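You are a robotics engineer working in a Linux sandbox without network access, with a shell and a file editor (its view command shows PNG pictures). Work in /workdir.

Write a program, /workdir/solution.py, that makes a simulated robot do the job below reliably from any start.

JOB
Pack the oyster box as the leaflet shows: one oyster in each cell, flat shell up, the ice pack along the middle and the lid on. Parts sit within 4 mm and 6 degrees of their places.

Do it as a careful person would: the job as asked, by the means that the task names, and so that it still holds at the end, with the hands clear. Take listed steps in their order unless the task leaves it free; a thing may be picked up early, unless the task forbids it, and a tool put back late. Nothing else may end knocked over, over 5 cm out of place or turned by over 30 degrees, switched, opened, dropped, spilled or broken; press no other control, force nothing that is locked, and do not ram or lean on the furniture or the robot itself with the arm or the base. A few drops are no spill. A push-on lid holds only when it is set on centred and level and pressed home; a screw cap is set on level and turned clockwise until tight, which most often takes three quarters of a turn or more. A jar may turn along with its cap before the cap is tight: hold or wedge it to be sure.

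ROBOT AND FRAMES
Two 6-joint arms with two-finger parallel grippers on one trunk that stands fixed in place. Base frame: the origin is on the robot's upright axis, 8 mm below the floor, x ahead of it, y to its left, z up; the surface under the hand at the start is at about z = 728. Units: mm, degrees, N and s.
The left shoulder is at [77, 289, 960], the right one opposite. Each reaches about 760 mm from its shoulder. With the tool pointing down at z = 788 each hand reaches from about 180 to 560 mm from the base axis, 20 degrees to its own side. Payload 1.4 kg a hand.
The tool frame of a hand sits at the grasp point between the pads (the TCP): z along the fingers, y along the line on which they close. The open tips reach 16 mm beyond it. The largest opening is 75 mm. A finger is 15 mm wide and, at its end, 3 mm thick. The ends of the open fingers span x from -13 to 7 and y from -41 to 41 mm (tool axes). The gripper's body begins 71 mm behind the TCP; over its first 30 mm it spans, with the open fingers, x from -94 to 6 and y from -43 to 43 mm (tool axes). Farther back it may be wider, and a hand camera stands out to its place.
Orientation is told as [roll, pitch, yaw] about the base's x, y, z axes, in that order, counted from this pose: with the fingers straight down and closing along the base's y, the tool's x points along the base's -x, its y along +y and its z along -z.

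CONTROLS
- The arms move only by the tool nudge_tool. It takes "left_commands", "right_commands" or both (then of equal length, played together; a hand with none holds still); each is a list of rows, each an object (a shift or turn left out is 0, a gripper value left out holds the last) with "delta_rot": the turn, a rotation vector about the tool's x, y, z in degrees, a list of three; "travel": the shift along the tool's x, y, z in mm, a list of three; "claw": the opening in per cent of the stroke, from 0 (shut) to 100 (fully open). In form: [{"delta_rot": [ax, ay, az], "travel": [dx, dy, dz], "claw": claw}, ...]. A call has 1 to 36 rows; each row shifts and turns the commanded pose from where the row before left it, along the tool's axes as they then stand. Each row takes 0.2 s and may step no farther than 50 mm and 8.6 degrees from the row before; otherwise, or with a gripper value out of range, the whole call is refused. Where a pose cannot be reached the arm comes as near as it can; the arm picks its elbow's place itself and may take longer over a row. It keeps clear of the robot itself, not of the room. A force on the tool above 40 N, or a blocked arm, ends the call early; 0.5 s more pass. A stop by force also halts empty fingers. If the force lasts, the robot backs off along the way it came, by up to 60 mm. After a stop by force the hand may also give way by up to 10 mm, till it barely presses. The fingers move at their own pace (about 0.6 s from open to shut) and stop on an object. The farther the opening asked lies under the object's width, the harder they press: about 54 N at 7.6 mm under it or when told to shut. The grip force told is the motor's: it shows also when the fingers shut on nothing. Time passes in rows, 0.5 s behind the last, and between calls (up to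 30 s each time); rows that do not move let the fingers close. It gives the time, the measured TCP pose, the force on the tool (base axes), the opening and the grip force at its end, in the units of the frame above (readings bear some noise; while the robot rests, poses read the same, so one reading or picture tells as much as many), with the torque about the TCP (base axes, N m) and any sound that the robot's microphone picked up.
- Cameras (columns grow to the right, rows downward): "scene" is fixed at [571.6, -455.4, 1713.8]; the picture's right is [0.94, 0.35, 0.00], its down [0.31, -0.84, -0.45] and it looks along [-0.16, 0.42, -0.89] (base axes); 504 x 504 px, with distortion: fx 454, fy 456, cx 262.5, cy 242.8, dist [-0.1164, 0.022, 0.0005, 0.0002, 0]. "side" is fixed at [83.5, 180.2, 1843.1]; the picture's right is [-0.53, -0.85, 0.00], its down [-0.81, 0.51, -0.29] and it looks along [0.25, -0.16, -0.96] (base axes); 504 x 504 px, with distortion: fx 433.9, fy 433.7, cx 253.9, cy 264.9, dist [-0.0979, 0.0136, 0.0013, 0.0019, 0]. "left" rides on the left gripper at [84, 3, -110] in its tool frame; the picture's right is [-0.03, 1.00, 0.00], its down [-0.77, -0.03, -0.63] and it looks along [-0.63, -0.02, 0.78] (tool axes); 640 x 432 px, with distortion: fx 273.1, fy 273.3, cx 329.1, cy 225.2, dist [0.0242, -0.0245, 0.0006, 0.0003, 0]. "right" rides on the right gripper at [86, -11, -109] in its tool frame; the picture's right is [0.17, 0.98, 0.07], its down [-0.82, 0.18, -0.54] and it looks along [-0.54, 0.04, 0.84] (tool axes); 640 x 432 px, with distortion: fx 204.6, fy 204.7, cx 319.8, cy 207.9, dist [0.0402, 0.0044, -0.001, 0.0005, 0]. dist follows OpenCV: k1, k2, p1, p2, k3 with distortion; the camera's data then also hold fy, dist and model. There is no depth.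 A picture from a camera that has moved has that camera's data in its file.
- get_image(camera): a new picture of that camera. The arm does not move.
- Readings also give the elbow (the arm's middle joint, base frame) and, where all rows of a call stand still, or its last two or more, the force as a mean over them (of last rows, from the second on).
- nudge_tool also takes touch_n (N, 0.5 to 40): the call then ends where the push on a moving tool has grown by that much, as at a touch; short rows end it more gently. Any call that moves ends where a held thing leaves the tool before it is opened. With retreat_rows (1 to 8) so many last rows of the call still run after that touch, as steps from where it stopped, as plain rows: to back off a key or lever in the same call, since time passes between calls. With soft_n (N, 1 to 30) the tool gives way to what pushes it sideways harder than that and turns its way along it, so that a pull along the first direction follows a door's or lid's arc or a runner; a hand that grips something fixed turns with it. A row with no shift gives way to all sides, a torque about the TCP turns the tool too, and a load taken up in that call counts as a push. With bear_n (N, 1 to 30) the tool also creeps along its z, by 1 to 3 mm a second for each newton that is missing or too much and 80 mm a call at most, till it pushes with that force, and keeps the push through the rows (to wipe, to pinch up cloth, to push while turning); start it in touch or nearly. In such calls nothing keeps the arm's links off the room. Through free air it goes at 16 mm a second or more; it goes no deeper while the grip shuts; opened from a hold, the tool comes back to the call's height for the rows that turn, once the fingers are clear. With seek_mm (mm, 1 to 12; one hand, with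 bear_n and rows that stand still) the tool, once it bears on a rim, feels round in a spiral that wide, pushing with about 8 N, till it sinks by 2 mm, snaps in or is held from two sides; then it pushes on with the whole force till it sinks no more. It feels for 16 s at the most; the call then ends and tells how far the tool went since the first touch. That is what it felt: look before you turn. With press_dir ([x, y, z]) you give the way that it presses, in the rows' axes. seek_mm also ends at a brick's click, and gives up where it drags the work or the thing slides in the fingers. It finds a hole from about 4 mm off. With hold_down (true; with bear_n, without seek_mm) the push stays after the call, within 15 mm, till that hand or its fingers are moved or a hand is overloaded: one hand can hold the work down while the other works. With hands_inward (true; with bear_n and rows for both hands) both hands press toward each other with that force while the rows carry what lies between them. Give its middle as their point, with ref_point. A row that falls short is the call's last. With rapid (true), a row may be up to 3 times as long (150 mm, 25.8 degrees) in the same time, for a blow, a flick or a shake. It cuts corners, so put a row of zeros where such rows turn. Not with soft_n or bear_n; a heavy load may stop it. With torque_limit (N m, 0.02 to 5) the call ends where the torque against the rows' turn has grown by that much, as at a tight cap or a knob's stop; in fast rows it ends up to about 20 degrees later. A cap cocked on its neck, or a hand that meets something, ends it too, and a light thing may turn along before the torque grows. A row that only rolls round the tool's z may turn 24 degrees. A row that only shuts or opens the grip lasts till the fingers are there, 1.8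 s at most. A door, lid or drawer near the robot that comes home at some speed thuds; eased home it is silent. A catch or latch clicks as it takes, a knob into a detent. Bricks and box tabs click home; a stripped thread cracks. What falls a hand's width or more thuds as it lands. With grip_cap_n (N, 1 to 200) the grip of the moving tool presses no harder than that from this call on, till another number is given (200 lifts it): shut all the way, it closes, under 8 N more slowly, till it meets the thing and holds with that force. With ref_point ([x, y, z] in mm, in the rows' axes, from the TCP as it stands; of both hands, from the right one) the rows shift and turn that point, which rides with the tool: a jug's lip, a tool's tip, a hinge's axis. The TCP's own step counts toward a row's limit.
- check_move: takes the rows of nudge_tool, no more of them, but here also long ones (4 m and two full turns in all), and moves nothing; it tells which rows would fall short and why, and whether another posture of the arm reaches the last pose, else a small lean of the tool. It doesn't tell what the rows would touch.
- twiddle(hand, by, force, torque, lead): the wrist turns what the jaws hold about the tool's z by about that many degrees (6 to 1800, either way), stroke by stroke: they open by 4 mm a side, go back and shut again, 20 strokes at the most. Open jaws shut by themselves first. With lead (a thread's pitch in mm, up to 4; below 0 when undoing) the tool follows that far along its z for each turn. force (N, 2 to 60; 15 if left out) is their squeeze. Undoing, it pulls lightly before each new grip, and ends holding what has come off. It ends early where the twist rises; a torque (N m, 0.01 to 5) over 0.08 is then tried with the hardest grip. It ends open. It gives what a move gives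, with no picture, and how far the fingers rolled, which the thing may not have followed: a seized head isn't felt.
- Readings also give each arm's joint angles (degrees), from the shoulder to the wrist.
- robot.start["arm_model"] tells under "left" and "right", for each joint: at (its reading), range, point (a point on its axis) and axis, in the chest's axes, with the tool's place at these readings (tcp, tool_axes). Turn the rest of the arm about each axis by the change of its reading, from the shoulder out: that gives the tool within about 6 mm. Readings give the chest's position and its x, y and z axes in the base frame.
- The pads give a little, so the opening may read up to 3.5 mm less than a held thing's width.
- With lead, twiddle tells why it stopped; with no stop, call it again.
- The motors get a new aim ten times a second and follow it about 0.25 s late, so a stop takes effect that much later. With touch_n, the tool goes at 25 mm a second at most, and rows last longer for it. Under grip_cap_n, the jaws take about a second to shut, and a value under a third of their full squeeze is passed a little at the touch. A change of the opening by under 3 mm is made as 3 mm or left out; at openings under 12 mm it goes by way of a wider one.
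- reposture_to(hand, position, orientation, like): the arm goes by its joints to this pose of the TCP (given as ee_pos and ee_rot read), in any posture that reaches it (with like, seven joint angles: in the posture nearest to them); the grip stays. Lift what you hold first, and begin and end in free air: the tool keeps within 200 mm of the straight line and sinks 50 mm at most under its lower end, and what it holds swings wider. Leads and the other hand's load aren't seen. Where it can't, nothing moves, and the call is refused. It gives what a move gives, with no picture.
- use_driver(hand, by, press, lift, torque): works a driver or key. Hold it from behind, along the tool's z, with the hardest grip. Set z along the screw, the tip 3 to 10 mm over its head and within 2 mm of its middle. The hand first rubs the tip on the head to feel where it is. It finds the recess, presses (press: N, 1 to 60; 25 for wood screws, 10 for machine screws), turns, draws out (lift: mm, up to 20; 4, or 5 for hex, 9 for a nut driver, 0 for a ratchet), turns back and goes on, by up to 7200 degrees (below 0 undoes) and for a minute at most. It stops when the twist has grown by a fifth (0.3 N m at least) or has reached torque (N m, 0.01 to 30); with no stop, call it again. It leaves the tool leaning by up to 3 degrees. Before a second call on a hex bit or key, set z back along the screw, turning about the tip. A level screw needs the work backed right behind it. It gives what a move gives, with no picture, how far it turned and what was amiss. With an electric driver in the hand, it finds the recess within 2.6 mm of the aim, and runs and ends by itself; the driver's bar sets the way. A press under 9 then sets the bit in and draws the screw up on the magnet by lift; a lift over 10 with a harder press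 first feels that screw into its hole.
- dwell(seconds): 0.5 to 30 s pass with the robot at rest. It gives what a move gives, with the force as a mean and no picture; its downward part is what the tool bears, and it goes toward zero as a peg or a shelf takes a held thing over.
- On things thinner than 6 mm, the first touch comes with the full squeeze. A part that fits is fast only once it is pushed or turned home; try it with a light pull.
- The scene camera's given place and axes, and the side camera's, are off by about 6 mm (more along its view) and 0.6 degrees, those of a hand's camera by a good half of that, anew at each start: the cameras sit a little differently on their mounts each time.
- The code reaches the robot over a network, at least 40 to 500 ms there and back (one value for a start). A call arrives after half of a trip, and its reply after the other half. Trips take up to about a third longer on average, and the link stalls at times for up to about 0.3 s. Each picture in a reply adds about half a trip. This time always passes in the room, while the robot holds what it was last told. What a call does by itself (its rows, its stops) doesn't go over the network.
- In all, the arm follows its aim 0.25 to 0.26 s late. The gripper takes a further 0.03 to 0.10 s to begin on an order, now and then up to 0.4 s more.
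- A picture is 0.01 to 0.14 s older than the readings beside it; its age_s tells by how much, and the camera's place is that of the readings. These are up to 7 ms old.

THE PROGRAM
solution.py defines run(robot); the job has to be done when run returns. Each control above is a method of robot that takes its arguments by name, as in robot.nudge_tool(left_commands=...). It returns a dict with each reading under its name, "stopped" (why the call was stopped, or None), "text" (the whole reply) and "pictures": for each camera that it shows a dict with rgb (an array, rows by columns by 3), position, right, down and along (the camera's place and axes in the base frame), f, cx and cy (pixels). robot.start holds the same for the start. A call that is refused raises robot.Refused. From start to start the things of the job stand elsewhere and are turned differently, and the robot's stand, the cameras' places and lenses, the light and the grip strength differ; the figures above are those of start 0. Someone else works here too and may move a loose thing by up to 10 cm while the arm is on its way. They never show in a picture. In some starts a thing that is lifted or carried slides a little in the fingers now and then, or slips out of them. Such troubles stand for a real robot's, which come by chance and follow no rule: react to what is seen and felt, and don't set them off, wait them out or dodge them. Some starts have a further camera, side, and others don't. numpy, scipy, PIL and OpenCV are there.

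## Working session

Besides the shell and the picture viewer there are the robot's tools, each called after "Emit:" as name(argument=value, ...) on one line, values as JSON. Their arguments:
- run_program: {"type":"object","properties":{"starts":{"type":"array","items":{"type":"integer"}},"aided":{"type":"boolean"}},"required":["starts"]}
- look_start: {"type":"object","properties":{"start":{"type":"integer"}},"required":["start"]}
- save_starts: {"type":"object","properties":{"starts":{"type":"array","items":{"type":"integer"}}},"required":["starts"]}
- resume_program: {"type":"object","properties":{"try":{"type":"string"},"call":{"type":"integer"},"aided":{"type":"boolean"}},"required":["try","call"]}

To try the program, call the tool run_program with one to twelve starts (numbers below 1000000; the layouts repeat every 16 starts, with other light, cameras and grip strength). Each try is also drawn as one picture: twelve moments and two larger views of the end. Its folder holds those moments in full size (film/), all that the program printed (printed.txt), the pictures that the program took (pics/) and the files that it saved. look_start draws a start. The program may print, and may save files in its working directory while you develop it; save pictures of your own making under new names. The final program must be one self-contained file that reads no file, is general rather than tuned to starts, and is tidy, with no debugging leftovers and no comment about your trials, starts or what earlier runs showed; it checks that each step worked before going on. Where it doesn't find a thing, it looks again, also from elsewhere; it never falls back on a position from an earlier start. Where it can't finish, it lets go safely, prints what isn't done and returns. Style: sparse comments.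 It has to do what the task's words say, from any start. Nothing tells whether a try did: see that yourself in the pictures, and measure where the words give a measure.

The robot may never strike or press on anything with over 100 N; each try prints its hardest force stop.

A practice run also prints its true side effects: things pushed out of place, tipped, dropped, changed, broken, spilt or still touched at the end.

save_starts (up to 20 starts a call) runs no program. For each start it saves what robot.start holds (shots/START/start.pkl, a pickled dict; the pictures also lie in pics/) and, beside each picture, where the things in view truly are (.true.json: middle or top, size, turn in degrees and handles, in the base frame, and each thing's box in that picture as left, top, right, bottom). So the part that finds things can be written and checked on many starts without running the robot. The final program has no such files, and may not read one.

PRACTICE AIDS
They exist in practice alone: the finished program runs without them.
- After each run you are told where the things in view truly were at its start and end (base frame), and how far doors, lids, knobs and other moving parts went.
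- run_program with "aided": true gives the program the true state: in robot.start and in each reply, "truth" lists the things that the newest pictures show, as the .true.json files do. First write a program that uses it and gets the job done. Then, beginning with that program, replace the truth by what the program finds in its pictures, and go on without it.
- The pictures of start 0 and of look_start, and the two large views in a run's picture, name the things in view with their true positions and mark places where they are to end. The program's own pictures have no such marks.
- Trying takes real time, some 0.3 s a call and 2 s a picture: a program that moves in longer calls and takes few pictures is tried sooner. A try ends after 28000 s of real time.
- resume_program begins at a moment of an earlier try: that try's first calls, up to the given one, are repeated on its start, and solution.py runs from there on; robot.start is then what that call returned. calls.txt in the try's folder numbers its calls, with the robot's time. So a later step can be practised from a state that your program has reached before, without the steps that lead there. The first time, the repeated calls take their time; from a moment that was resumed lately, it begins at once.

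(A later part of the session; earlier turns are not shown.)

```bash
cd /workdir && cat src/07_arm.py src/08_plan.py
```

```text
# ---------------------------------------------------------------- moving an arm

FRICTION = np.array([0.5, 0.15, 0.9, 0.75, 0.72, 0.62])
LEAST_TURN = np.array([0.35, 0.22, 0.55, 0, 0, 0])


class Arm:
    """One arm: its readings, the aim that its motors were last given, and its calibration."""

    def __init__(self, robot, side):
        self.robot, self.side = robot, side
        self.errors, self.friction, self.gains = ERROR_MEAN.astype(float), FRICTION, np.eye(3)
        self.home = np.array([35.0 if side == "left" else -35.0, 10, 90, 70, 0, 0])
        self.q = self.reply = self.load = self.held = None
        self.read(robot.start)
        self.aim = self.q
        self.lens = View(robot.start["pictures"][side])
        self.stated_mount = self.mount = inverse(forward(side, self.q)) @ self.lens.pose
        self.camera_shape = camera_shape(self.mount[:3, 3])

    def read(self, reply):
        self.reply = reply
        roll, pitch, yaw = self.reading("ee_rot")
        q = backward(self.side, shift(*self.reading("ee_pos")) @ turn_z(yaw) @ turn_y(pitch) @ turn_x(roll) @ DOWN)
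        sign = 1 if self.side == "left" else -1
        joints = (np.delete(self.reading("joint angles"), 2) - [0, 0, 0, 0, 90, 0]) * [-sign, 1, 1, 1, sign, sign]
        self.q = q if np.all(np.abs(q - joints) < 1) else joints

    def reading(self, name):
        return self.reply[f"{self.side}_{name}"]

    @property
    def gap(self):
        return self.reading("finger_gap")

    @property
    def lag(self):
        return self.aim - self.q

    @property
    def angles(self):
        """What the motors would read here if they pulled against nothing but gravity."""
        return self.q - self.errors[1] * MOTOR_GAIN * self.lag

    @property
    def pose(self):
        return self.pose_at(self.angles)

    def pose_at(self, q):
        return true_links(self.side, self.errors, q)[-1]

    def solve(self, poses):
        """The angles at which the hand truly has these poses."""
        poses = poses @ inverse(from_twist(self.errors[3]))
        stated = faded(self.side, inverse(from_twist(self.errors[2])), backward(self.side, poses)) @ poses
        q = backward(self.side, stated) - self.errors[0]
        return q + self.errors[1] * gravity_torque(q)

    def above(self, pose, height):
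        """The pose raised, and leaning outward as far as the arm needs to reach it."""
        place = shift(*raised(pose, height)[:3, 3])
        axis = unit(np.cross((place - SHOULDER[self.side])[:3, 3], UP))
        for lean in range(12):
            leaned = place @ from_twist([0, 0, 0, *lean * axis]) @ inverse(place) @ raised(pose, height)
            if joint_room(self.solve(leaned)) > 2:
                return leaned
        return raised(pose, height)

    def solids(self, q=None, gap=None):
        """Upper arm, forearm, wrist, hand, camera and what the hand holds."""
        links = true_links(self.side, self.errors, self.angles if q is None else q)
        hand = hand_shape(int(np.clip(round(self.gap if gap is None else gap), 0, STROKE)))
        shapes = UPPER_ARM_SHAPE, FOREARM_SHAPE, WRIST_SHAPE, hand, self.camera_shape
        load = [self.load.at(links[-1] @ self.held)] if self.load else []
        return [Solid(shape, pose) for shape, pose in zip(shapes, links + links[-1:])] + load

    def resync(self):
        """Makes the aim known again by setting it to where the arm stands."""
        self.aim = self.q
        self.read(self.robot.reposture_to(hand=self.side, position=list(self.reading("ee_pos")),
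                                          orientation=list(self.reading("ee_rot"))))

    def fine_steps(self, a, b):
        distance, angle = difference(forward(self.side, a), forward(self.side, b))
        return [b] if distance < 48 and angle < 8.4 else self.fine_steps(a, (a + b) / 2) + self.fine_steps((a + b) / 2, b)

    def send(self, path, gap=None, **options):
        path = [q for a, b in zip([self.aim, *path], path) for q in self.fine_steps(a, b)]
        for first in range(0, len(path), 36):
            piece = path[first:first + 36]
            poses = [forward(self.side, q) for q in [self.aim] + piece]
            twists = [to_twist(inverse(a) @ b).tolist() for a, b in zip(poses, poses[1:])]
            rows = [{"travel": twist[:3], "delta_rot": twist[3:]} for twist in twists]
            if gap is not None:
                rows[0]["claw"] = float(np.clip(100 * gap / STROKE, 0, 100))
            self.read(self.robot.nudge_tool(**{f"{self.side}_commands": rows}, **options))
            self.aim = piece[-1]
            if self.reply["stopped"] or "short" in self.reply["text"]:
                reason = self.reply["stopped"] or "it fell short"
                self.resync()
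                raise Trouble(f"the {self.side} arm was stopped: {reason}")

    def lead(self, q, way):
        """How far the aim has to run ahead of joints that turn this way (-1 to 1) against their friction."""
        load = np.abs(gravity_torque(q)) * (0, 1, 0, 0, 0, 0)
        return way * (self.friction + 0.14 * load) - 0.03 * load

    def follow(self, path, gap=None, touching=False):
        """Takes the joints through these angles."""
        path = np.array([self.angles, *path])
        if np.min(joint_room(path[1:])) < min(0, joint_room(path[0])):
            raise Trouble(f"the {self.side} arm does not reach there")
        way, rows = np.zeros(6), []
        for before, q in zip(path, path[1:]):
            way = np.where(np.abs(q - before) > 0.08 / len(path), np.sign(q - before), way)
            rows += [before + self.lead(q, way)] * (not rows) + [q + self.lead(q, way)]
        rows += rows[-1:] * 2 + [path[-1] + self.lead(path[-1], 0)]
        if self.load:
            rows = [q + self.stretch(q, GRIPS[self.load.grip].weight * UP) for q in rows]
        self.send(np.clip(rows, JOINT_LOW - 2, JOINT_HIGH + 2), gap)
        if not touching:
            self.learn((path[-1] - self.angles) * np.abs(way), way)

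    def learn(self, miss, way):
        """Shares out a miss in free air between the joints' friction and a drift of the aim."""
        sway = np.linalg.inv(self.levers(self.aim)) * np.repeat((1.0, 0.17), 3)
        drift, noise = sway @ sway.T, np.diag(np.where(way, 0.09, 1))
        weighed = np.linalg.solve(drift + noise, miss)
        weighed /= max(1, np.sqrt(miss @ weighed) / 3)
        self.aim = self.aim - drift @ weighed
        self.friction = np.clip(self.friction + 0.1 * way * (noise @ weighed), FRICTION - 0.5, FRICTION + 0.5)

    def travel(self, waypoints, step=40.0, gap=None):
        """Moves through these joint angles, easing in and out."""
        path, here = [], self.angles
        for goal in waypoints:
            count = 2
            while True:
                share = np.arange(count + 1) / count
                leg = [here + (goal - here) * s for s in share - 0.12 * np.sin(2 * np.pi * share)]
                poses = [forward(self.side, q) for q in leg]
                if np.all(np.max([difference(a, b) for a, b in zip(poses, poses[1:])], 0) < (step, 8.2)):
                    break
                count += 1 + count // 8
            path, here = path + leg[1:], goal
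        self.follow(path, gap)

    def levers(self, q):
        """How the hand shifts and turns, in the base's axes, per degree of each joint."""
        pose = self.pose_at(q)
        twists = np.array([to_twist(inverse(pose) @ self.pose_at(q + step)) * 100 for step in 0.01 * np.eye(6)])
        return block_diag(pose[:3, :3], pose[:3, :3]) @ twists.T

    def steer(self, pose, step=8.0, gap=None, touching=False):
        """Moves the hand in a straight line. The wrist stands in for turns too small for the heavy joints."""
        start, path = self.angles, self.solve(np.array(between(self.pose, pose, step, 3)))
        if np.isnan(path).any():
            raise Trouble(f"the {self.side} arm does not reach there")
        stay = np.abs(path - start).max(0) < LEAST_TURN
        levers = np.diag([1, 1, 0.4, 0.7, 0.7, 3]) @ self.levers(path[-1])
        instead = np.linalg.lstsq(levers[:, 3:], levers @ ((path[-1] - start) * stay), rcond=None)[0]
        path[:, 3:] += np.linspace(0, instead, len(path) + 1)[1:]
        self.follow(np.where(stay, start, path), gap, touching)

    def settle(self, pose, tolerance=1.0, rounds=3, touching=False):
        """Repeats a move until the hand is there; sideways misses count most."""
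        for _ in range(rounds):
            miss = (self.pose - pose)[:3, 3] * (1, 1, 0.7)
            yaw = yaw_of(self.pose @ inverse(pose))
            if np.linalg.norm([*miss, 1.5 * yaw]) < tolerance and difference(self.pose, pose)[1] < 1.5:
                break
            self.steer(pose, 6, touching=touching)

    def expect_down_at(self, pose, tolerance):
        if (self.pose - pose)[2, 3] > tolerance:
            self.send([self.angles])
            raise Trouble(f"the {self.side} hand came down on something")

    def stretch(self, q, force):
        return force @ self.levers(q)[:3] / (1000 * DEG) * (1 / MOTOR_GAIN + self.errors[1])

    def straining(self, q, force):
        """The aim at which the hand, if it is held at these angles, pushes with this force."""
        stretch = self.stretch(q, force)
        return np.clip(q + stretch + self.lead(q, np.clip(stretch, -1, 1)), JOINT_LOW - 2, JOINT_HIGH + 2)

    def press(self, force):
        q = self.angles
        self.send([self.straining(q, share * force) for share in (0.15, 0.3, 0.5, 0.7, 0.9, 1, 1, 1)])
        q = self.angles
        self.send([self.straining(q, share * force) for share in (0.6, 0.3, 0, 0)])

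    def set_gap(self, gap):
        self.send([self.aim], gap)

    def open_to(self, gap):
        """Opens the fingers, but eases them again if they wedge themselves between two walls."""
        self.set_gap(gap)
        if self.gap < min(gap, STROKE) - 1.4:
            self.set_gap(min(gap - 3, self.gap - 1))

    def picture(self):
        view = View(self.robot.get_image(camera=self.side)["pictures"][self.side])
        q = backward(self.side, view.pose @ inverse(self.stated_mount))
        if np.all(np.abs(q - self.q) < 3):
            self.q = q
        view.arm, view.q, view.lag, view.pose = self, self.q, self.lag, self.pose @ self.mount
        view.rgb = cv2.transform(view.rgb, self.gains)
        return view


# ---------------------------------------------------------------- planning

# Where the pads may take a thing and how high, its width there, the way that they close, how far the hand may lean,
# and the weight in N that it then bears.
Grip = namedtuple("Grip", "places height width yaw pitch roll weight")
GRIPS = {
    "long divider": Grip([(x, 0) for x in (0, -14, 14, -66, 66)], 28, 4, 0, 30, 8, 0),
    "short divider": Grip([(x, 0) for x in (-22, 22, -55, 55)], 28, 4, 0, 30, 8, 0),
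    "oyster": Grip([(-8, 0)], 21, 51.5, 0, 40, 12, 0.55),
    "ice pack": Grip([(x, 0) for x in (0, -22, 22, -73, 73)], 11.5, 54, 0, 45, 12, 1.3),
    "lid": Grip([(x, 0) for x in (0, -15, 15)], 22.5, 15.4, 0, 30, 12, 0.8),
    "block": Grip([(x, y) for x in (-75, 75) for y in (-47, 47)], 18, 16, 90, 40, 0, 0),
    "box": Grip([(x, y) for x in (0, -41, 41, -83, 83) for y in (-105, 105)], 59, 6, 0, 30, 0, 0),
}
PAD = (-2, 0, 7.5)
Leg = namedtuple("Leg", "part arm taking holding goal strain")
STRETCHED = (-25, 48, 30, 55, -30, -105), (25, 62, 33, 80, 30, 105)
TRUNK = Solid(TRUNK_SHAPE, np.eye(4))


@lru_cache(None)
def grasps(kind, scale):
    """The hand's poses in the thing's frame as it takes it and as it then holds it, and what each costs."""
    grip, taking, holding, costs = GRIPS[kind], [], [], []
    for (x, y), yaw, pitch, roll in itertools.product(grip.places, (0, 180), range(-grip.pitch, grip.pitch + 1, 5),
                                                      range(-grip.roll, grip.roll + 1, 4)):
        higher = 0.05 * abs(pitch) + {"ice pack": 0.22, "oyster": -0.15}.get(kind, 0) * abs(roll)
        place = shift(x * scale, y * scale, grip.height * scale + higher)
        hand = turn_z(grip.yaw + yaw) @ turn_y(pitch) @ DOWN @ inverse(shift(*PAD))
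        taking.append(place @ turn_x(roll) @ hand)
        holding.append(taking[-1] if kind == "oyster" else place @ hand)
        costs.append((pitch / 20) ** 2 + (roll / 6) ** 2 + (x / 40) ** 2)
    return np.array(taking), np.array(holding), np.array(costs)


def room(arm, q, scene, gap=None, enough=15.0):
    """The least distance between the arm, with its load, and anything else."""
    solids = arm.solids(q, gap)
    least = Solid(solids[3].shape, forward(arm.side, q)).clearance(TRUNK, enough + 14) - 14
    for k, (solid, margin) in enumerate(zip(solids, (10, 10, 10, 0, 3, 0))):
        for other in scene + [TRUNK] * (k > 1):
            least = min(least, solid.clearance(other, enough + margin) - margin)
    return least


def misfit(pose, goals):
    """How far a pose is from the nearest goal, as a share of what the job allows."""
    return min(np.max(np.divide(difference(pose, goal), (4, 6))) for goal in goals)


def information(view, part, scene):
    """What a view would tell of a part's pose, in units of 2 mm and one degree."""
    edges = Edges(view, part, scene)
    jacobian = edges.jacobian(part.pose) * (2, 2, 2, 1, 1, 1)
    return 0.05 * jacobian.T * edges.length @ jacobian


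class Planner:
    def __init__(self, arms, table):
        self.arms, self.table, self.random = arms, table, np.random.default_rng(0)

    def other(self, arm):
        return self.arms[arm is self.arms[0]]

    def things(self, *ignored):
        return self.table.without(*ignored) + [Solid(TOP_SHAPE, shift(z=self.table.height))]

    def obstacles(self, arm):
        return self.things(*[each.load for each in self.arms]) + self.other(arm).solids()

    def in_box(self, poses):
        return covers(self.table.the("box").corners, poses[..., :3, 3])

    def rise(self, poses):
        """How far a thing has to be lifted from there to be free."""
        over_rim = self.table.height + RIM * self.table.scale + 14 - poses[..., 2, 3]
        return np.maximum(30, self.in_box(poses) * over_rim)

    def headroom(self, part, hand):
        """How far above its hold on a part the open hand is clear of everything."""
        tops = [other.corners[:, 2].max() for other in self.table.parts
                if other.kind != "leaflet" and covers(other.corners, hand[:3, 3], -65)]
        return max(self.rise(part.pose) + 12, max(tops, default=0) + 25 - hand[2, 3])

    def lift(self, arm):
        """The hand's pose at which the part that it has just gripped is well clear."""
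        hand = arm.load.pose @ inverse(arm.held)
        poses = [arm.above(hand, self.rise(arm.load.pose) + more) for more in (0, 10, 20, 30)]
        return next((pose for pose in poses if room(arm, arm.solve(pose), self.obstacles(arm)) > 14), poses[-1])

    def lean(self, arm, goal):
        """The slight tilt of the held part at which the fingers have most room, and that room."""
        middle, choices = shift(z=arm.load.shape.middle[2]), []
        for roll, pitch in itertools.product(range(-4, 5, 2), range(-6, 7, 3)):
            lean = middle @ turn_x(roll) @ turn_y(pitch) @ inverse(middle)
            hand = Solid(hand_shape(round(arm.gap + 6)), goal @ lean @ inverse(arm.held))
            space = min(hand.clearance(other, 3) for other in self.things(arm.load))
            reach = min(joint_room(arm.solve(hand.pose)), 4)
            choices.append((space + reach - 0.25 * np.hypot(roll, pitch), lean, space))
        return max(choices, key=lambda choice: choice[0])[1:]

    def route(self, arm, goal, gap=None):
        """Waypoints on a free way to these joint angles."""
        scene, start = self.obstacles(arm), arm.angles
        margin = min(room(arm, start, scene), room(arm, goal, scene, gap)) - 3

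        @lru_cache(None)
        def free(a, b):
            path = np.linspace(a, b, int(np.max(np.abs(np.subtract(b, a)) / (2.5, 2.5, 3, 5, 5, 10))) + 2)
            return all(room(arm, q, scene, gap) > margin for q in path[1:])

        def lifted(q, angle):
            return [np.clip(q + (0, -angle, 0, angle, 0, 0), JOINT_LOW, JOINT_HIGH)] * (angle > 0)

        drawn_in = np.r_[(start[0] + goal[0]) / 2, 0, 100, 75, (start[4:] + goal[4:]) / 2]
        outward = [arm.solve(shift(x) @ arm.pose) for x in (30, 70, 120)]
        for clear in [[]] + [[q] for q in outward if joint_room(q) > 0]:
            for middle in ([], [drawn_in], [arm.home]):
                for first, last in sorted(itertools.product((0, 6, 14, 26), repeat=2), key=sum):
                    waypoints = clear + lifted([start, *clear][-1], first) + middle + lifted(goal, last) + [goal]
                    if all(free(tuple(a), tuple(b)) for a, b in zip([start] + waypoints, waypoints)):
                        return waypoints
        raise Trouble(f"there is no free way for the {arm.side} arm")

    def viewpoint(self, arms, parts, known=(), keep_clear=(), stretched=False):
        """The arm and the joint angles whose picture would add most to the known views of these parts."""
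        choices = []
        for arm in arms:
            scene = self.obstacles(arm) + list(keep_clear)
            screens = self.table.parts + self.other(arm).solids()[:5] + [TRUNK]
            before = [np.eye(6) + sum(information(view, part, screens) for view in known) for part in parts]
            postures = self.random.uniform(*STRETCHED, (400, 6)) if stretched else self.postures_facing(arm, parts[0].middle)
            for q in itertools.islice((q for q in postures if room(arm, q, scene, enough=30) > 28), 50):
                view = copy(arm.lens)
                view.pose = arm.pose_at(q) @ arm.mount
                gain = sum(np.linalg.slogdet(old + information(view, part, screens))[1] - np.linalg.slogdet(old)[1]
                           for old, part in zip(before, parts))
                choices.append((gain / len(parts) - np.abs(q - arm.q).max() / 200, arm, q))
        if not choices:
            raise Trouble(f"no hand can look at the {parts[0].kind}")
        return max(choices, key=lambda choice: choice[0])[1:]

    def postures_facing(self, arm, point, count=3000):
        """Joint angles at which the camera faces the point, the nearest first."""
        poses = np.tile(np.eye(4), (count, 1, 1))
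        angles = self.random.uniform(-1, 1, (count, 3)) * (180, 35, 35)
        poses[:, :3, :3] = Rotation.from_euler("zyx", angles, degrees=True).as_matrix() @ DOWN[:3, :3]
        rays = unit(self.random.uniform((-0.45, -0.4, 1), (0.45, -0.05, 1), (count, 3)))
        sights = apply(arm.mount, rays * np.linspace(190, 550, count)[:, None])
        poses[:, :3, 3] = point - np.einsum("nij,nj->ni", poses[:, :3, :3], sights)
        q = arm.solve(poses)
        return q[(joint_room(q) > 2) & (poses[:, 2, 3] > self.table.height + 100)]

    def opening(self, arm, part, pose):
        """The finger gap that leaves as much room to the part as to its neighbours."""
        width, q, scene = GRIPS[part.grip].width * self.table.scale, arm.solve(pose), self.things(part)[:-1]
        if joint_room(q) < 0:
            raise Trouble(f"the {arm.side} arm does not reach there")
        gaps = np.minimum(width + np.arange(4, 25, 2), STROKE)
        return max(gaps, key=lambda gap: min((gap - width) / 2, round(room(arm, q, scene, gap)) + 2))

    def relay_spots(self, part):
        """Poses on the ice or on the table at which a thing may be put down to be taken anew."""
        grid = Area((200, -300), (640, 300), 20).grid.reshape(-1, 2)
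        spots = np.array([shift(x, y, self.table.height) for x, y in grid[covers(self.table.surely_top, grid, 30)]])
        spots = (spots[:, None] @ [turn_z(yaw) for yaw in range(0, 360, 20)]).reshape(-1, 4, 4)
        for other in self.table.without(part):
            near = np.flatnonzero(covers(other.corners, spots[:, :3, 3], -part.shape.radius - 10))
            points = outlines(part.shape.corners, spots[near])
            on_ice = covers(other.corners, points, 10).all(1) & (other.kind == "pan")
            spots[near[on_ice], 2, 3] += ICE_LEVEL
            spots = np.delete(spots, near[covers(other.corners, points, -10).any(1) & ~on_ice], 0)
        return spots[self.random.permutation(len(spots))[:1200]]

    def reach_costs(self, poses, hands):
        """For each pose of a thing, each arm and each grasp: how near the joints come to their limits."""
        low = poses[:, None] @ hands
        high = raised(low, 35)
        spare = np.stack([np.minimum(joint_room(arm.solve(low)), joint_room(arm.solve(high))) for arm in self.arms], 1)
        return np.where(spare > 3, 12 / np.maximum(spare, 3), np.inf)

    def assignment(self, parts, slots):
        """The least cost of giving each part a slot, and the pairs, the easiest first. A slot is a list of poses."""
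        taking, holding, costs = grasps(parts[0].grip, self.table.scale)
        starts = self.reach_costs(np.array([part.pose for part in parts]), taking) + costs
        goals = self.table.the("box").pose @ slots
        ends = np.array([self.reach_costs(poses, holding).min(0) for poses in goals])
        totals = np.minimum((starts[:, None] + ends).min((2, 3)), 8 + np.minimum((ends + costs).min((1, 2)), 50))
        totals += 0.1 * np.minimum(starts.min((1, 2)), 50)[:, None]
        totals -= 100 * np.array([[misfit(part.pose, poses) < 5 for poses in goals] for part in parts])
        pairs = sorted(zip(*linear_sum_assignment(totals)), key=lambda pair: totals[pair])
        return sum(totals[pair] for pair in pairs), [(parts[i], slots[j]) for i, j in pairs]

    def carry(self, part, goals):
        """The next carry that brings the part toward one of the goals, if there is one."""
        taking, holding, costs = grasps(part.grip, self.table.scale)
        if part.kind == "ice pack":
            costs = np.where(np.abs(holding[:, 0, 3]) < 36, costs, np.inf)
        start, end = Stations(self, part, [part.pose], taking, costs), Stations(self, part, goals, holding)
        total, leg = self.choose([start, end])
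        if total > 10 and part.kind in ("oyster", "ice pack") and len(spots := self.relay_spots(part)):
            on_table = spots[:, 2, 3, None, None] < self.table.height + 1
            relay = Stations(self, part, spots, holding, 6 + 3 * on_table * (part.kind == "oyster")), Stations(self, part, spots, taking, costs)
            total, leg = min((total, leg), self.choose([start, *relay, end]), key=lambda choice: choice[0])
        return leg

    def choose(self, plan):
        """The least cost of going by these stations, and the first leg of that way."""
        while all(stations.costs.size for stations in plan):
            total, picks = cheapest(plan)
            if total == np.inf:
                break
            if all([stations.checked(index) for stations, index in picks]):
                (start, first), (end, (place, arm, grasp)) = picks[:2]
                return total, Leg(start.part, self.arms[arm], start.hands[grasp], end.hands[grasp], end.poses[place],
                                  start.costs[first])
        return np.inf, None

    def ease(self, part, poses):
        """The cost of the best grasp of the part at each pose, whatever is in the way."""
        taking, _, costs = grasps(part.grip, self.table.scale)
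        easy = costs < 3.5
        return Stations(self, part, poses, taking[easy], costs[easy]).costs.min((1, 2))

    def slides(self, part, reach, *ignored):
        """Straight ways on which the part can slide over the table: four poses on each, and what each costs."""
        steps = np.arange(-reach, reach + 1, 12)
        moves = np.array(list(itertools.product(steps, steps, range(-24, 25, 8))))
        moves = moves[covers(self.table.surely_top, part.pose[:3, 3] + moves, 8)]
        moves = moves[np.linalg.norm(moves[:, :2], axis=1) < 1.2 * reach]
        ways = np.array([[shift(share * x, share * y) @ part.pose @ turn_z(share * yaw)
                          for share in (0.25, 0.5, 0.75, 1)] for x, y, yaw in moves])
        free = np.ones(len(ways), bool)
        for other in self.table.without(part, *self.table.riders(part), *ignored):
            if part.clearance(other, 2 * reach) < 1.5 * reach:
                for k, margin in ((3, 9), (2, 6), (1, 3), (0, 0)):
                    free[free] = ~covers(other.corners, outlines(self.bulk(part), ways[free, k]), -margin).any(1)
        return ways[free], np.linalg.norm(moves[free] / (40, 40, 15), axis=1)

    def bulk(self, part):
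        return apply(inverse(part.pose), np.vstack([each.corners for each in (part, *self.table.riders(part))]))

    def slide(self, part, goals, extra, *ignored):
        taking, holding, costs = grasps(part.grip, self.table.scale)
        return self.choose([Stations(self, part, [part.pose], taking, costs, ignored),
                            Stations(self, part, goals, holding, extra[:, None, None], ignored)])[1]

    def box_slide(self):
        """A short slide of the box that makes its far cells much easier to reach, if there is one."""
        box, oyster = self.table.the("box"), self.table.the("oyster")
        ways, costs = self.slides(box, 36)
        poses = np.vstack([[box.pose], ways[:, -1]])
        cells = [shift(*np.multiply((x, y, FLOOR), box.scale)) @ turn_z(90) for x, y in CELLS]
        strain = np.minimum(np.max([self.ease(oyster, poses @ cell) for cell in cells], 0), 8)
        extra = 3 * (strain[1:] - strain[0]) + costs
        return self.slide(box, poses[1:], np.where((extra < -1.5) & (costs < 1.5), extra, np.inf))

    def slides_into_reach(self, part):
        """The slides that bring a part nearer: of its block if it stands in one, and of the lid if that is in the way."""
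        lid, block = self.table.the("lid"), self.table.the("block")
        if self.ease(part, [part.pose]) < 3.5:
            return []
        if part.kind in ("lid", "ice pack") and part.pose[2, 3] < self.table.height + 5:
            ways, costs = self.slides(part, 156)
            leg = self.slide(part, ways[:, -1], costs + 3 * self.ease(part, ways[:, -1]))
            return [leg] if leg else []
        if part not in self.table.riders(block):
            return []
        ways, costs = self.slides(block, 180, lid)
        for rider in self.table.riders(block)[::-1]:
            costs = costs + 1.5 * self.ease(rider, ways[:, -1] @ inverse(block.pose) @ rider.pose)
            ways, costs = ways[costs < np.inf], costs[costs < np.inf]
        lid_ways, lid_costs = self.slides(lid, 132)
        lid_goals = np.vstack([[lid.pose], lid_ways[:, -1]])
        lid_costs = np.r_[0, 2 + lid_costs + self.ease(lid, lid_goals[1:]) / 2]
        best = np.inf, []
        for k in np.argsort(costs)[:800]:
            swept = np.vstack([apply(pose, self.bulk(block)) for pose in ways[k, 1:]])
            extra = np.where(covers(swept, outlines(lid.shape.corners, lid_goals), -9).any(1), np.inf, lid_costs)
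            if costs[k] + extra.min() < best[0]:
                legs = [self.slide(lid, lid_goals[[extra.argmin()]], np.zeros(1))] if extra.argmin() else []
                legs.append(self.slide(block, ways[[k], -1], np.zeros(1), lid))
                best = (costs[k] + extra.min(), legs) if all(legs) else best
        return best[1]


class Stations:
    """Poses of a part, with the cost of each arm's grasps there. Collisions are checked only when it matters."""

    def __init__(self, planner, part, poses, hands, extra=0.0, ignored=()):
        self.arms, self.scene = planner.arms, planner.things(part, *ignored)
        self.part, self.poses, self.hands, self.done = part, np.reshape(poses, (-1, 4, 4)), hands, set()
        batches = np.array_split(self.poses, len(poses) // 100 + 1)
        self.costs = extra + np.vstack([planner.reach_costs(batch, hands) for batch in batches])

    def checked(self, index):
        """Whether this cost was final already; if not, it is now."""
        if index in self.done:
            return True
        self.done.add(index)
        arm, gap = self.arms[index[1]], GRIPS[self.part.grip].width * self.part.scale + 6
        space = room(arm, arm.solve(self.poses[index[0]] @ self.hands[index[2]]), self.scene, gap, 6)
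        self.costs[index] += 10 / (space + 4) if space > -3.2 else np.inf
        return False


def cheapest(plan):
    """The least cost of a plan of one or two carries, and the entry that it uses at each of its stations."""
    def least(costs):
        return np.unravel_index(costs.argmin(), costs.shape)

    first = plan[0].costs + plan[1].costs
    if len(plan) == 2:
        index = least(first)
        return first[index], list(zip(plan, [(0, *index[1:]), index]))
    second = plan[2].costs + plan[3].costs.min(0)
    totals = first.min((1, 2)) + second.min((1, 2))
    spot = totals.argmin()
    down, up = least(first[spot]), least(second[spot])
    goal = plan[3].costs[:, up[0], up[1]].argmin()
    return totals[spot], list(zip(plan, [(0, *down), (spot, *down), (spot, *up), (goal, *up)]))
```

```bash
cd /workdir && cat src/09_job.py
```

```text
# ---------------------------------------------------------------- the job

# Poses of the left hand (place, roll, pitch, yaw) for the first look around; the right hand's are their counterparts.
SURVEY = [(300, 150, 980, 0, 0, 0), (420, 130, 930, 0, -20, -10), (380, 160, 900, 0, 0, -100),
          (400, 420, 880, -15, 0, -90), (350, 520, 900, -15, -15, -25), (330, 520, 900, 0, -10, 20),
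          (300, 500, 930, 0, 0, 120), (400, 350, 900, 15, 0, 100), (450, 380, 900, 0, -25, 0),
          (320, 350, 900, 0, 8, 0), (430, 250, 870, 20, -5, -30), (350, 120, 900, 10, 0, 65)]
DOUBT_IN_HAND = {"long divider": (1.5, 0.6, 1.2, 0.6, 1.5, 0.5), "short divider": (1.5, 0.6, 1.2, 0.6, 1.5, 0.5),
                 "oyster": (2.5, 1.5, 1.5, 0.8, 0.8, 3), "ice pack": (2, 1, 1, 1, 1, 1), "lid": (2, 1, 1, 0.6, 1, 0.6)}
DOUBT_SLID = (5, 0.7, 4, 0.7, 7, 0.7)
DOUBT_OF_VIEW = (1, 1, 1, 0.25, 0.25, 0.25)
# The leaflet's steps: what goes in, where, how high, and the sets of turns to choose from.
STEPS = [("long divider", [(0, 0)], FLOOR, [(0, 180)]),
         ("short divider", [(-41, 0), (41, 0)], FLOOR, [(90, -90)]),
         ("oyster", CELLS, FLOOR, [(90,), (-90,)]),
         ("ice pack", [(0, 0)], DIVIDER_TOP, [(0, 180)]),
         ("lid", [(0, 0)], RIM - LID_PLUG, [(0, 180)])]


def drawn_back(hand):
    """The pose from which the open fingers come straight down round a thing."""
    return shift(*22 * unit(UP - hand[2, 1] * hand[:3, 1])) @ hand


class Errand:
    """A held part on its way to a place, which is given in the frame of the anchor."""

    def __init__(self, leg, anchor):
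        self.part, self.arm, self.anchor, self.watcher = leg.part, leg.arm, anchor, None
        self.to_box, self.origin, self.place = anchor is not TRUNK, leg.part.pose, inverse(anchor.pose) @ leg.goal
        self.holding, self.lean = leg.holding, np.eye(4)

    def turn_back(self):
        self.anchor, self.to_box, self.place, self.lean, self.watcher = TRUNK, False, self.origin, np.eye(4), None

    @property
    def goal(self):
        return self.anchor.pose @ self.place

    @property
    def height(self):
        return (self.arm.pose - self.hand(0))[2, 3]

    def hand(self, height, x=0.0, y=0.0, yaw=0.0, pitch=0.0):
        """The hand's pose that holds the part so far off its place."""
        pose = self.goal @ from_twist((x, y, 0, 0, pitch, yaw)) @ self.lean
        return self.arm.above(pose @ inverse(self.arm.held), height)

    def wiggle(self, top, bottom, sway, count=30):
        """Lowers the part, swaying it in x, y and yaw, so that it finds its way in."""
        steps = np.arange(count + 1)
        sways = sway * np.sin(steps[:, None] * (1.05, 1.05, 0.63) + (1.57, 0, 0))
        sways *= ramp(np.minimum(steps, count - steps), 0, 3)[:, None]
        poses = [self.hand(height, *offset) for height, offset in zip(np.linspace(top, bottom, count + 1), sways)]
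        self.arm.follow(self.arm.solve(np.array(poses)), touching=True)

    def expect_below(self, height):
        if self.height > height:
            raise Trouble(f"the {self.part.kind} caught on something")


class Job:
    def __init__(self, robot):
        self.arms, self.table = [Arm(robot, side) for side in SHOULDER], Table()
        self.planner = Planner(self.arms, self.table)
        self.part, self.errand, self.homes = None, None, {}
        self.left_to_do = [kind for kind, *_ in STEPS]

    # Looking

    def picture(self, arm):
        view = arm.picture()
        view.mask([arm.solids()[3], TRUNK] + self.planner.other(arm).solids()[:5])
        return view

    def tour(self, arm):
        views = []
        for x, y, z, roll, pitch, yaw in SURVEY:
            if arm.side == "right":
                y, roll, yaw = 20 - 0.8 * y, -roll, -yaw
            q = backward(arm.side, shift(x, y, z) @ turn_z(yaw) @ turn_y(pitch) @ turn_x(roll) @ DOWN)
            arm.travel([np.clip(q, JOINT_LOW + 0.1, JOINT_HIGH - 0.1)], gap=STROKE)
            views.append(arm.picture())
        arm.travel([arm.home])
        trim_camera(arm, views)
        return views

    def survey(self):
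        """Calibrates the arms and finds all things."""
        table = self.table
        table.parts = []
        for arm in self.arms:
            arm.resync()
        self.arms[1].travel([self.arms[1].home])
        views = self.tour(self.arms[0]) + self.tour(self.arms[1])
        calibration = Calibration(self.arms, views)
        for width in (20, 12, 8, 4, 2, 1, 0.7, 0.5, 0.5):
            calibration.step(width)
        table.find_lid(views)
        for kind in ("box", "ice pack", None):
            for width in (3, 2, 1.5, 1):
                calibration.step(width, table, table.parts)
            if kind:
                table.find(kind, views)
        table.find_leaflet(views)
        dividers = table.find_dividers(views)
        table.find_oysters(views)
        oysters = table.every("oyster")
        views += self.look(self.arms[:1], dividers, 3, views)
        views += self.look(self.arms[:1], table.parts[:2], 1, views, stretched=True)
        views += self.look(self.arms[1:], oysters, 1, views, stretched=True)
        for part in oysters + 2 * table.every("ice pack"):
            views += self.look(self.arms[1:], [part], 1, views)
        calibration = Calibration(self.arms, views)
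        for width in (12, 8, 5, 4, 3, 2, 1.5, 1, 0.7, 0.6, 0.6):
            calibration.step(width, table, table.parts[:3] * (width < 4))
        table.parts += table.find_dividers(views)
        for part in table.parts[-4:]:
            align(part, views, table.parts, level(5, 2, 1))
        table.study_oysters(views)
        table.find_pan(views, np.array([part.middle for part in oysters]))
        table.surely_top = np.vstack([part.corners for part in table.parts])
        self.homes = {part: part.pose for part in table.every("block") + table.every("box")}

    def look(self, arms, parts, count, known=(), stretched=False):
        views = []
        for _ in range(count):
            arm, q = self.planner.viewpoint(arms, parts, [*known, *views], stretched=stretched)
            self.move(arm, q, STROKE)
            views.append(self.picture(arm))
        return views

    def riders(self, part):
        return [rider for rider in self.table.riders(part) if all(rider is not arm.load for arm in self.arms)]

    def confirm(self, part, views, doubt=None):
        """Corrects the pose of a standing part from these views."""
        riders = self.riders(part)
        twin, *twins = map(copy, (part, *riders))
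        doubt = doubt or level(4, 3, 120 / part.shape.radius, 1.5)
        if not convincing(part, recognise(twin, views, self.table.without(part, *riders), doubt, riders=twins)):
            raise Trouble(f"the {part.kind} is not where it was")
        part.move(twin.pose, riders)

    def sight_box(self, views):
        """Finds the box as it stands to the first view's camera, and fits the other views to it."""
        box = self.table.the("box")
        riders = self.riders(box)
        box.move(levelled(box.pose, self.table.height), riders)
        self.confirm(box, views, level(4, 4, 0.8, 1.8, 0.2))
        first = views[0].pose
        if len(views) > 1:
            for view in views:
                register(view, [box, *riders], self.table.parts, DOUBT_OF_VIEW)
            change = first @ inverse(views[0].pose)
            box.move(change @ box.pose, riders)
            for view in views:
                view.pose = change @ view.pose

    def inspect(self, errand, strict=True):
        """Finds the box and the held part, as they stand to the hand."""
        part, arm = errand.part, errand.arm
        self.check_hold(arm)
        views = [self.picture(each) for each in (arm, errand.watcher) if each]
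        part.pose = arm.pose @ arm.held
        if errand.to_box:
            self.sight_box(views)
        twin = copy(part)
        fit = recognise(twin, views, self.table.without(part), DOUBT_IN_HAND[part.kind])
        slid = copy(twin if convincing(part, fit) else part)
        slid_fit = recognise(slid, views, self.table.without(part), DOUBT_SLID, 150)
        if slid_fit.share > fit.share + 0.07:
            twin, fit = slid, slid_fit
        if convincing(part, fit):
            part.pose, arm.held = twin.pose, inverse(arm.pose) @ twin.pose
        elif strict and fit.length > 25:
            raise Trouble(f"the {part.kind} is not in the fingers as it was")

    def locate(self, part):
        """Looks at a part, and for it if it is no longer there."""
        arms, views, riders = [arm for arm in self.arms if not arm.load], [], self.riders(part)
        for least in (0.85, 0.8, 0.72):
            views += self.look(arms, [part], 2, views)
            twin, fit = self.table.search(part, riders, views)
            if fit.share > least and convincing(part, fit):
                return part.move(twin.pose, riders)
        raise Trouble(f"the {part.kind} was not found")

    # Moving

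    def move(self, arm, q, gap=None):
        other = self.planner.other(arm)
        if joint_room(q) < 0:
            raise Trouble(f"the {arm.side} arm does not reach there")
        if not other.load:
            self.park(other)
        arm.travel(self.planner.route(arm, q, gap), 30 if arm.load else 40, gap)

    def park(self, arm):
        if np.abs(arm.q - arm.home).max() > 5:
            other = self.planner.other(arm)
            try:
                way = self.planner.route(arm, arm.home)
            except Trouble:
                other.travel(self.planner.route(other, other.home))
                way = self.planner.route(arm, arm.home)
            arm.travel(way)

    def check_hold(self, arm):
        part = arm.load
        width = GRIPS[part.grip].width * self.table.scale
        if not max(1, 0.8 * width - 4) < arm.gap < 1.1 * width + 0.4:
            part.pose, arm.load = arm.pose @ arm.held, None
            raise Trouble(f"the {part.kind} is not in the fingers")

    def grip(self, leg):
        part, arm = leg.part, leg.arm
        self.part = part
        hand = part.pose @ leg.taking
        self.move(arm, arm.solve(arm.above(hand, self.planner.headroom(part, hand))), STROKE)
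        views = [self.picture(arm)]
        self.confirm(part, views)
        hand = part.pose @ leg.taking
        arm.steer(arm.above(drawn_back(hand), 0), gap=self.planner.opening(arm, part, hand))
        arm.expect_down_at(drawn_back(hand), 11)
        self.confirm(part, views + [self.picture(arm)])
        hand = part.pose @ leg.taking
        arm.settle(arm.above(drawn_back(hand), 0), 2.5, 2)
        arm.settle(hand, 1.8, 4)
        arm.expect_down_at(hand, 5)
        x, _, z = (inverse(arm.pose) @ hand)[:3, 3]
        arm.set_gap(0)
        arm.load, arm.held = part, shift(x, 0, z) @ inverse(leg.holding)
        self.check_hold(arm)

    def release(self, arm):
        part, arm.load = arm.load, None
        arm.open_to(self.planner.opening(arm, part, arm.pose))
        hand = arm.pose
        arm.steer(arm.above(drawn_back(hand), 0), 5, touching=True)
        arm.steer(arm.above(hand, self.planner.headroom(part, hand)), 12)
        arm.open_to(STROKE)

    def slide(self, leg):
        part, arm, riders = leg.part, leg.arm, self.riders(leg.part)
        self.grip(leg)
        try:
            arm.steer(leg.goal @ inverse(arm.held), 5, touching=True)
        finally:
            part.move(levelled(arm.pose @ arm.held, self.table.height), riders)
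            self.release(arm)
        self.confirm(part, [self.picture(arm)])
        part.move(levelled(part.pose, self.table.height), riders)

    def pick(self, leg):
        self.grip(leg)
        leg.arm.steer(self.planner.lift(leg.arm), touching=True)
        self.check_hold(leg.arm)

    def slot_in(self, errand):
        """Dips one end of a divider into the box and leans it on the wall, so that the other end clears the rim."""
        part, arm, scale = errand.part, errand.arm, self.table.scale
        rim, dip = (RIM - FLOOR) * scale, 8 / part.shape.high[0] / DEG
        arm.settle(errand.hand(rim + 12, -5, pitch=dip), 2)
        arm.steer(errand.hand(rim, -5, pitch=dip), 4)
        for pose in errand.hand(rim, 7, pitch=dip), errand.hand(rim - 15, 6):
            arm.steer(pose, 3, touching=True)
        errand.expect_below(rim - 7)
        self.expect_level(errand)
        arm.settle(errand.hand(43 * scale), 1.5, 2, touching=True)
        errand.wiggle(41 * scale, 24 * scale, (0, 2, 0.8))
        self.expect_level(errand)
        if errand.height > 31 * scale:
            errand.wiggle(38 * scale, 24 * scale, (0, 3, 1))
            errand.expect_below(32 * scale)
        errand.wiggle(24 * scale, -2, (0, 1, 0.4), 14)
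        errand.expect_below(18 * scale)
        for _ in range(3):
            arm.press(-8 * UP)
            self.inspect(errand, strict=False)
            if errand.height < 3 and abs(part.pose[2, 0]) < 2 * DEG:
                return
            self.shift_grip(errand)
        raise Trouble(f"the {part.kind} does not go down to the bottom")

    def shift_grip(self, errand):
        """Lets a divider that stands in its slots settle, and takes it anew."""
        arm = errand.arm
        arm.open_to(16)
        arm.steer(arm.above(arm.pose, 4), touching=True)
        for height in 9, 0:
            arm.steer(arm.above(errand.goal @ errand.holding, height), 4, touching=True)
        arm.set_gap(0)
        arm.held = inverse(errand.holding)

    def expect_level(self, errand):
        self.inspect(errand)
        if abs(errand.part.pose[2, 0]) > 2.5 * DEG:
            raise Trouble(f"one end of the {errand.part.kind} caught on something")

    def press_on(self, errand):
        arm, plug = errand.arm, LID_PLUG * self.table.scale
        arm.steer(errand.hand(plug + 5), 4)
        self.inspect(errand)
        arm.settle(errand.hand(plug + 4), 1, 5)
        errand.wiggle(plug + 2, -4, (2, 2, 0.5))
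        arm.press(-28 * UP)
        errand.expect_below(4)

    def lay_down(self, errand):
        arm = errand.arm
        arm.steer(errand.hand(self.planner.rise(errand.goal) - 9))
        arm.steer(errand.hand(14), 6)
        errand.expect_below(22)
        self.inspect(errand)
        arm.settle(errand.hand(12), 1.3)
        for _ in range(4):
            arm.steer(errand.hand(0), 3, touching=True)
            arm.press(-2.5 * UP)
            errand.expect_below(7)
            self.inspect(errand, strict=False)
            if not errand.to_box or misfit(levelled(inverse(errand.goal) @ errand.part.pose, 0), [np.eye(4)]) < 0.35:
                break

    def put(self, errand):
        part, arm, box = errand.part, errand.arm, self.table.the("box")
        self.move(arm, arm.solve(errand.hand(self.planner.rise(errand.goal))))
        if errand.to_box and part.kind != "oyster":
            part.pose = arm.pose @ arm.held
            errand.watcher, q = self.planner.viewpoint([self.planner.other(arm)], [part, box], [self.picture(arm)],
                                                       arm.solids(arm.solve(errand.hand(0))))
            self.move(errand.watcher, q, STROKE)
        self.inspect(errand)
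        if errand.to_box and part.kind == "oyster":
            errand.lean, space = self.planner.lean(arm, errand.goal)
            if space < -3.5 and not self.planner.in_box(errand.origin):
                errand.turn_back()
                return self.put(errand)
        if errand.to_box and "divider" in part.kind:
            self.slot_in(errand)
            part.pose = errand.goal
            self.release(arm)
            return
        (self.press_on if part.kind == "lid" else self.lay_down)(errand)
        part.pose = errand.goal @ levelled(inverse(errand.goal) @ arm.pose @ arm.held, 0)
        self.release(arm)
        views = [self.picture(each) for each in (arm, errand.watcher) if each]
        if errand.to_box:
            self.sight_box(views)
        self.confirm(part, views, level(3, 3, 120 / part.shape.radius, 0.5, 0.5))

    # Packing

    def misfit(self, part, slot):
        return misfit(part.pose, self.table.the("box").pose @ slot)

    def advance(self, pairs):
        """Does the next carry toward these parts' slots, or the slides that it needs; tells whether it did any."""
        box = self.table.the("box")
        if all(arm.load is None for arm in self.arms):
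            pairs = [(part, slot) for part, slot in pairs if self.misfit(part, slot) > 0.75]
            if not pairs:
                return False
            leg = next(filter(None, (self.planner.carry(part, box.pose @ slot) for part, slot in pairs)), None)
            self.part = leg.part if leg else pairs[0][0]
            if (leg is None or leg.strain > 6) and self.bring_nearer(self.part):
                return True
            if leg is None:
                raise Trouble(f"no hand can bring the {self.part.kind} to its place")
            self.errand = Errand(leg, box if self.planner.in_box(leg.goal) else TRUNK)
            self.pick(leg)
        self.put(self.errand)
        return True

    def bring_nearer(self, part):
        legs = self.planner.slides_into_reach(part)
        for leg in legs:
            self.slide(leg)
        return bool(legs)

    def draw_box_near(self):
        box = self.table.the("box")
        if difference(box.pose, self.homes[box])[0] < 8 and (leg := self.planner.box_slide()):
            self.slide(leg)

    def tidy_up(self):
        """Slides the block or the box back if it has come far from its place."""
        for part, home in self.homes.items():
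            if np.any(np.greater(difference(part.pose, home), (43, 25))):
                goals = between(part.pose, home, 12, 8)[-3:]
                leg = self.planner.slide(part, goals, np.arange(3, 0, -1))
                if leg is None:
                    raise Trouble(f"the {part.kind} cannot be slid back")
                self.slide(leg)
                return True
        return False

    def lift_hands(self):
        for arm in self.arms:
            if arm.load and arm.gap < 1:
                arm.load.pose, arm.load = arm.pose @ arm.held, None
            if not arm.load and arm.reading("gripper_force") > 5:
                arm.open_to(arm.gap + 5)
            lowest = arm.pose @ arm.held if arm.load else raised(arm.pose, -30)
            floor = self.table.height + (RIM * self.table.scale + 14 if self.planner.in_box(lowest) else 35)
            if lowest[2, 3] < floor - 5:
                arm.steer(arm.above(arm.pose, floor - lowest[2, 3]), 5, touching=True)

    def recover(self):
        """Gets the hands clear and sees how things stand."""
        self.lift_hands()
        block = self.table.the("block")
        if all(arm.load is None for arm in self.arms):
            if self.part in self.riders(block):
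                self.locate(block)
            elif self.errand:
                self.locate(self.table.the("box"))
            self.locate(self.part)
        else:
            self.locate(self.table.the("box"))

    def persist(self, step, rounds):
        """Repeats a step until it has nothing more to do, taking stock whenever it went wrong."""
        trouble = None
        for _ in range(rounds):
            try:
                if trouble and self.part:
                    self.recover()
                trouble = None
                if not step():
                    return
            except Trouble as error:
                trouble = error
                print(f"Trying again: {trouble}.")
        raise trouble or Trouble(f"the {self.part.kind} does not come to lie in its place")

    def pack(self, kind, spots, height, turns):
        choices = [[[shift(*np.multiply((x, y, height), self.table.scale)) @ turn_z(yaw) for yaw in yaws]
                    for x, y in spots] for yaws in turns]
        parts = self.table.every(kind)
        pairs = min((self.planner.assignment(parts, slots) for slots in choices), key=lambda way: way[0])[1]
        self.persist(lambda: self.advance(pairs), 7 + 3 * len(pairs))
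        self.left_to_do.remove(kind)
        if kind in ("short divider", "ice pack"):
            self.persist(self.tidy_up, 6)

    def let_go(self, arm):
        """Takes a held part back to where it came from or, failing that, lowers it until it rests on something."""
        try:
            self.errand.turn_back()
            self.put(self.errand)
        except Trouble:
            while arm.load:
                hand = raised(arm.pose, -12)
                arm.steer(arm.above(hand, 0), 3, touching=True)
                if (arm.pose - hand)[2, 3] > 6:
                    arm.load.pose = arm.pose @ arm.held
                    self.release(arm)

    def withdraw(self):
        self.lift_hands()
        for arm in sorted(self.arms, key=lambda arm: arm.load is None):
            if arm.load:
                self.let_go(arm)
            self.park(arm)


def run(robot):
    job = Job(robot)
    try:
        job.persist(job.survey, 3)
        job.persist(job.draw_box_near, 3)
        for step in STEPS:
            job.pack(*step)
    except (Trouble, robot.Refused) as trouble:
        print(f"Giving up: {trouble}. Not packed: {', '.join(job.left_to_do)}.")
    else:
        print("The box is packed and closed.")
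    try:
        job.withdraw()
    except (Trouble, robot.Refused) as trouble:
        print(f"The hands may not be clear: {trouble}.")
```

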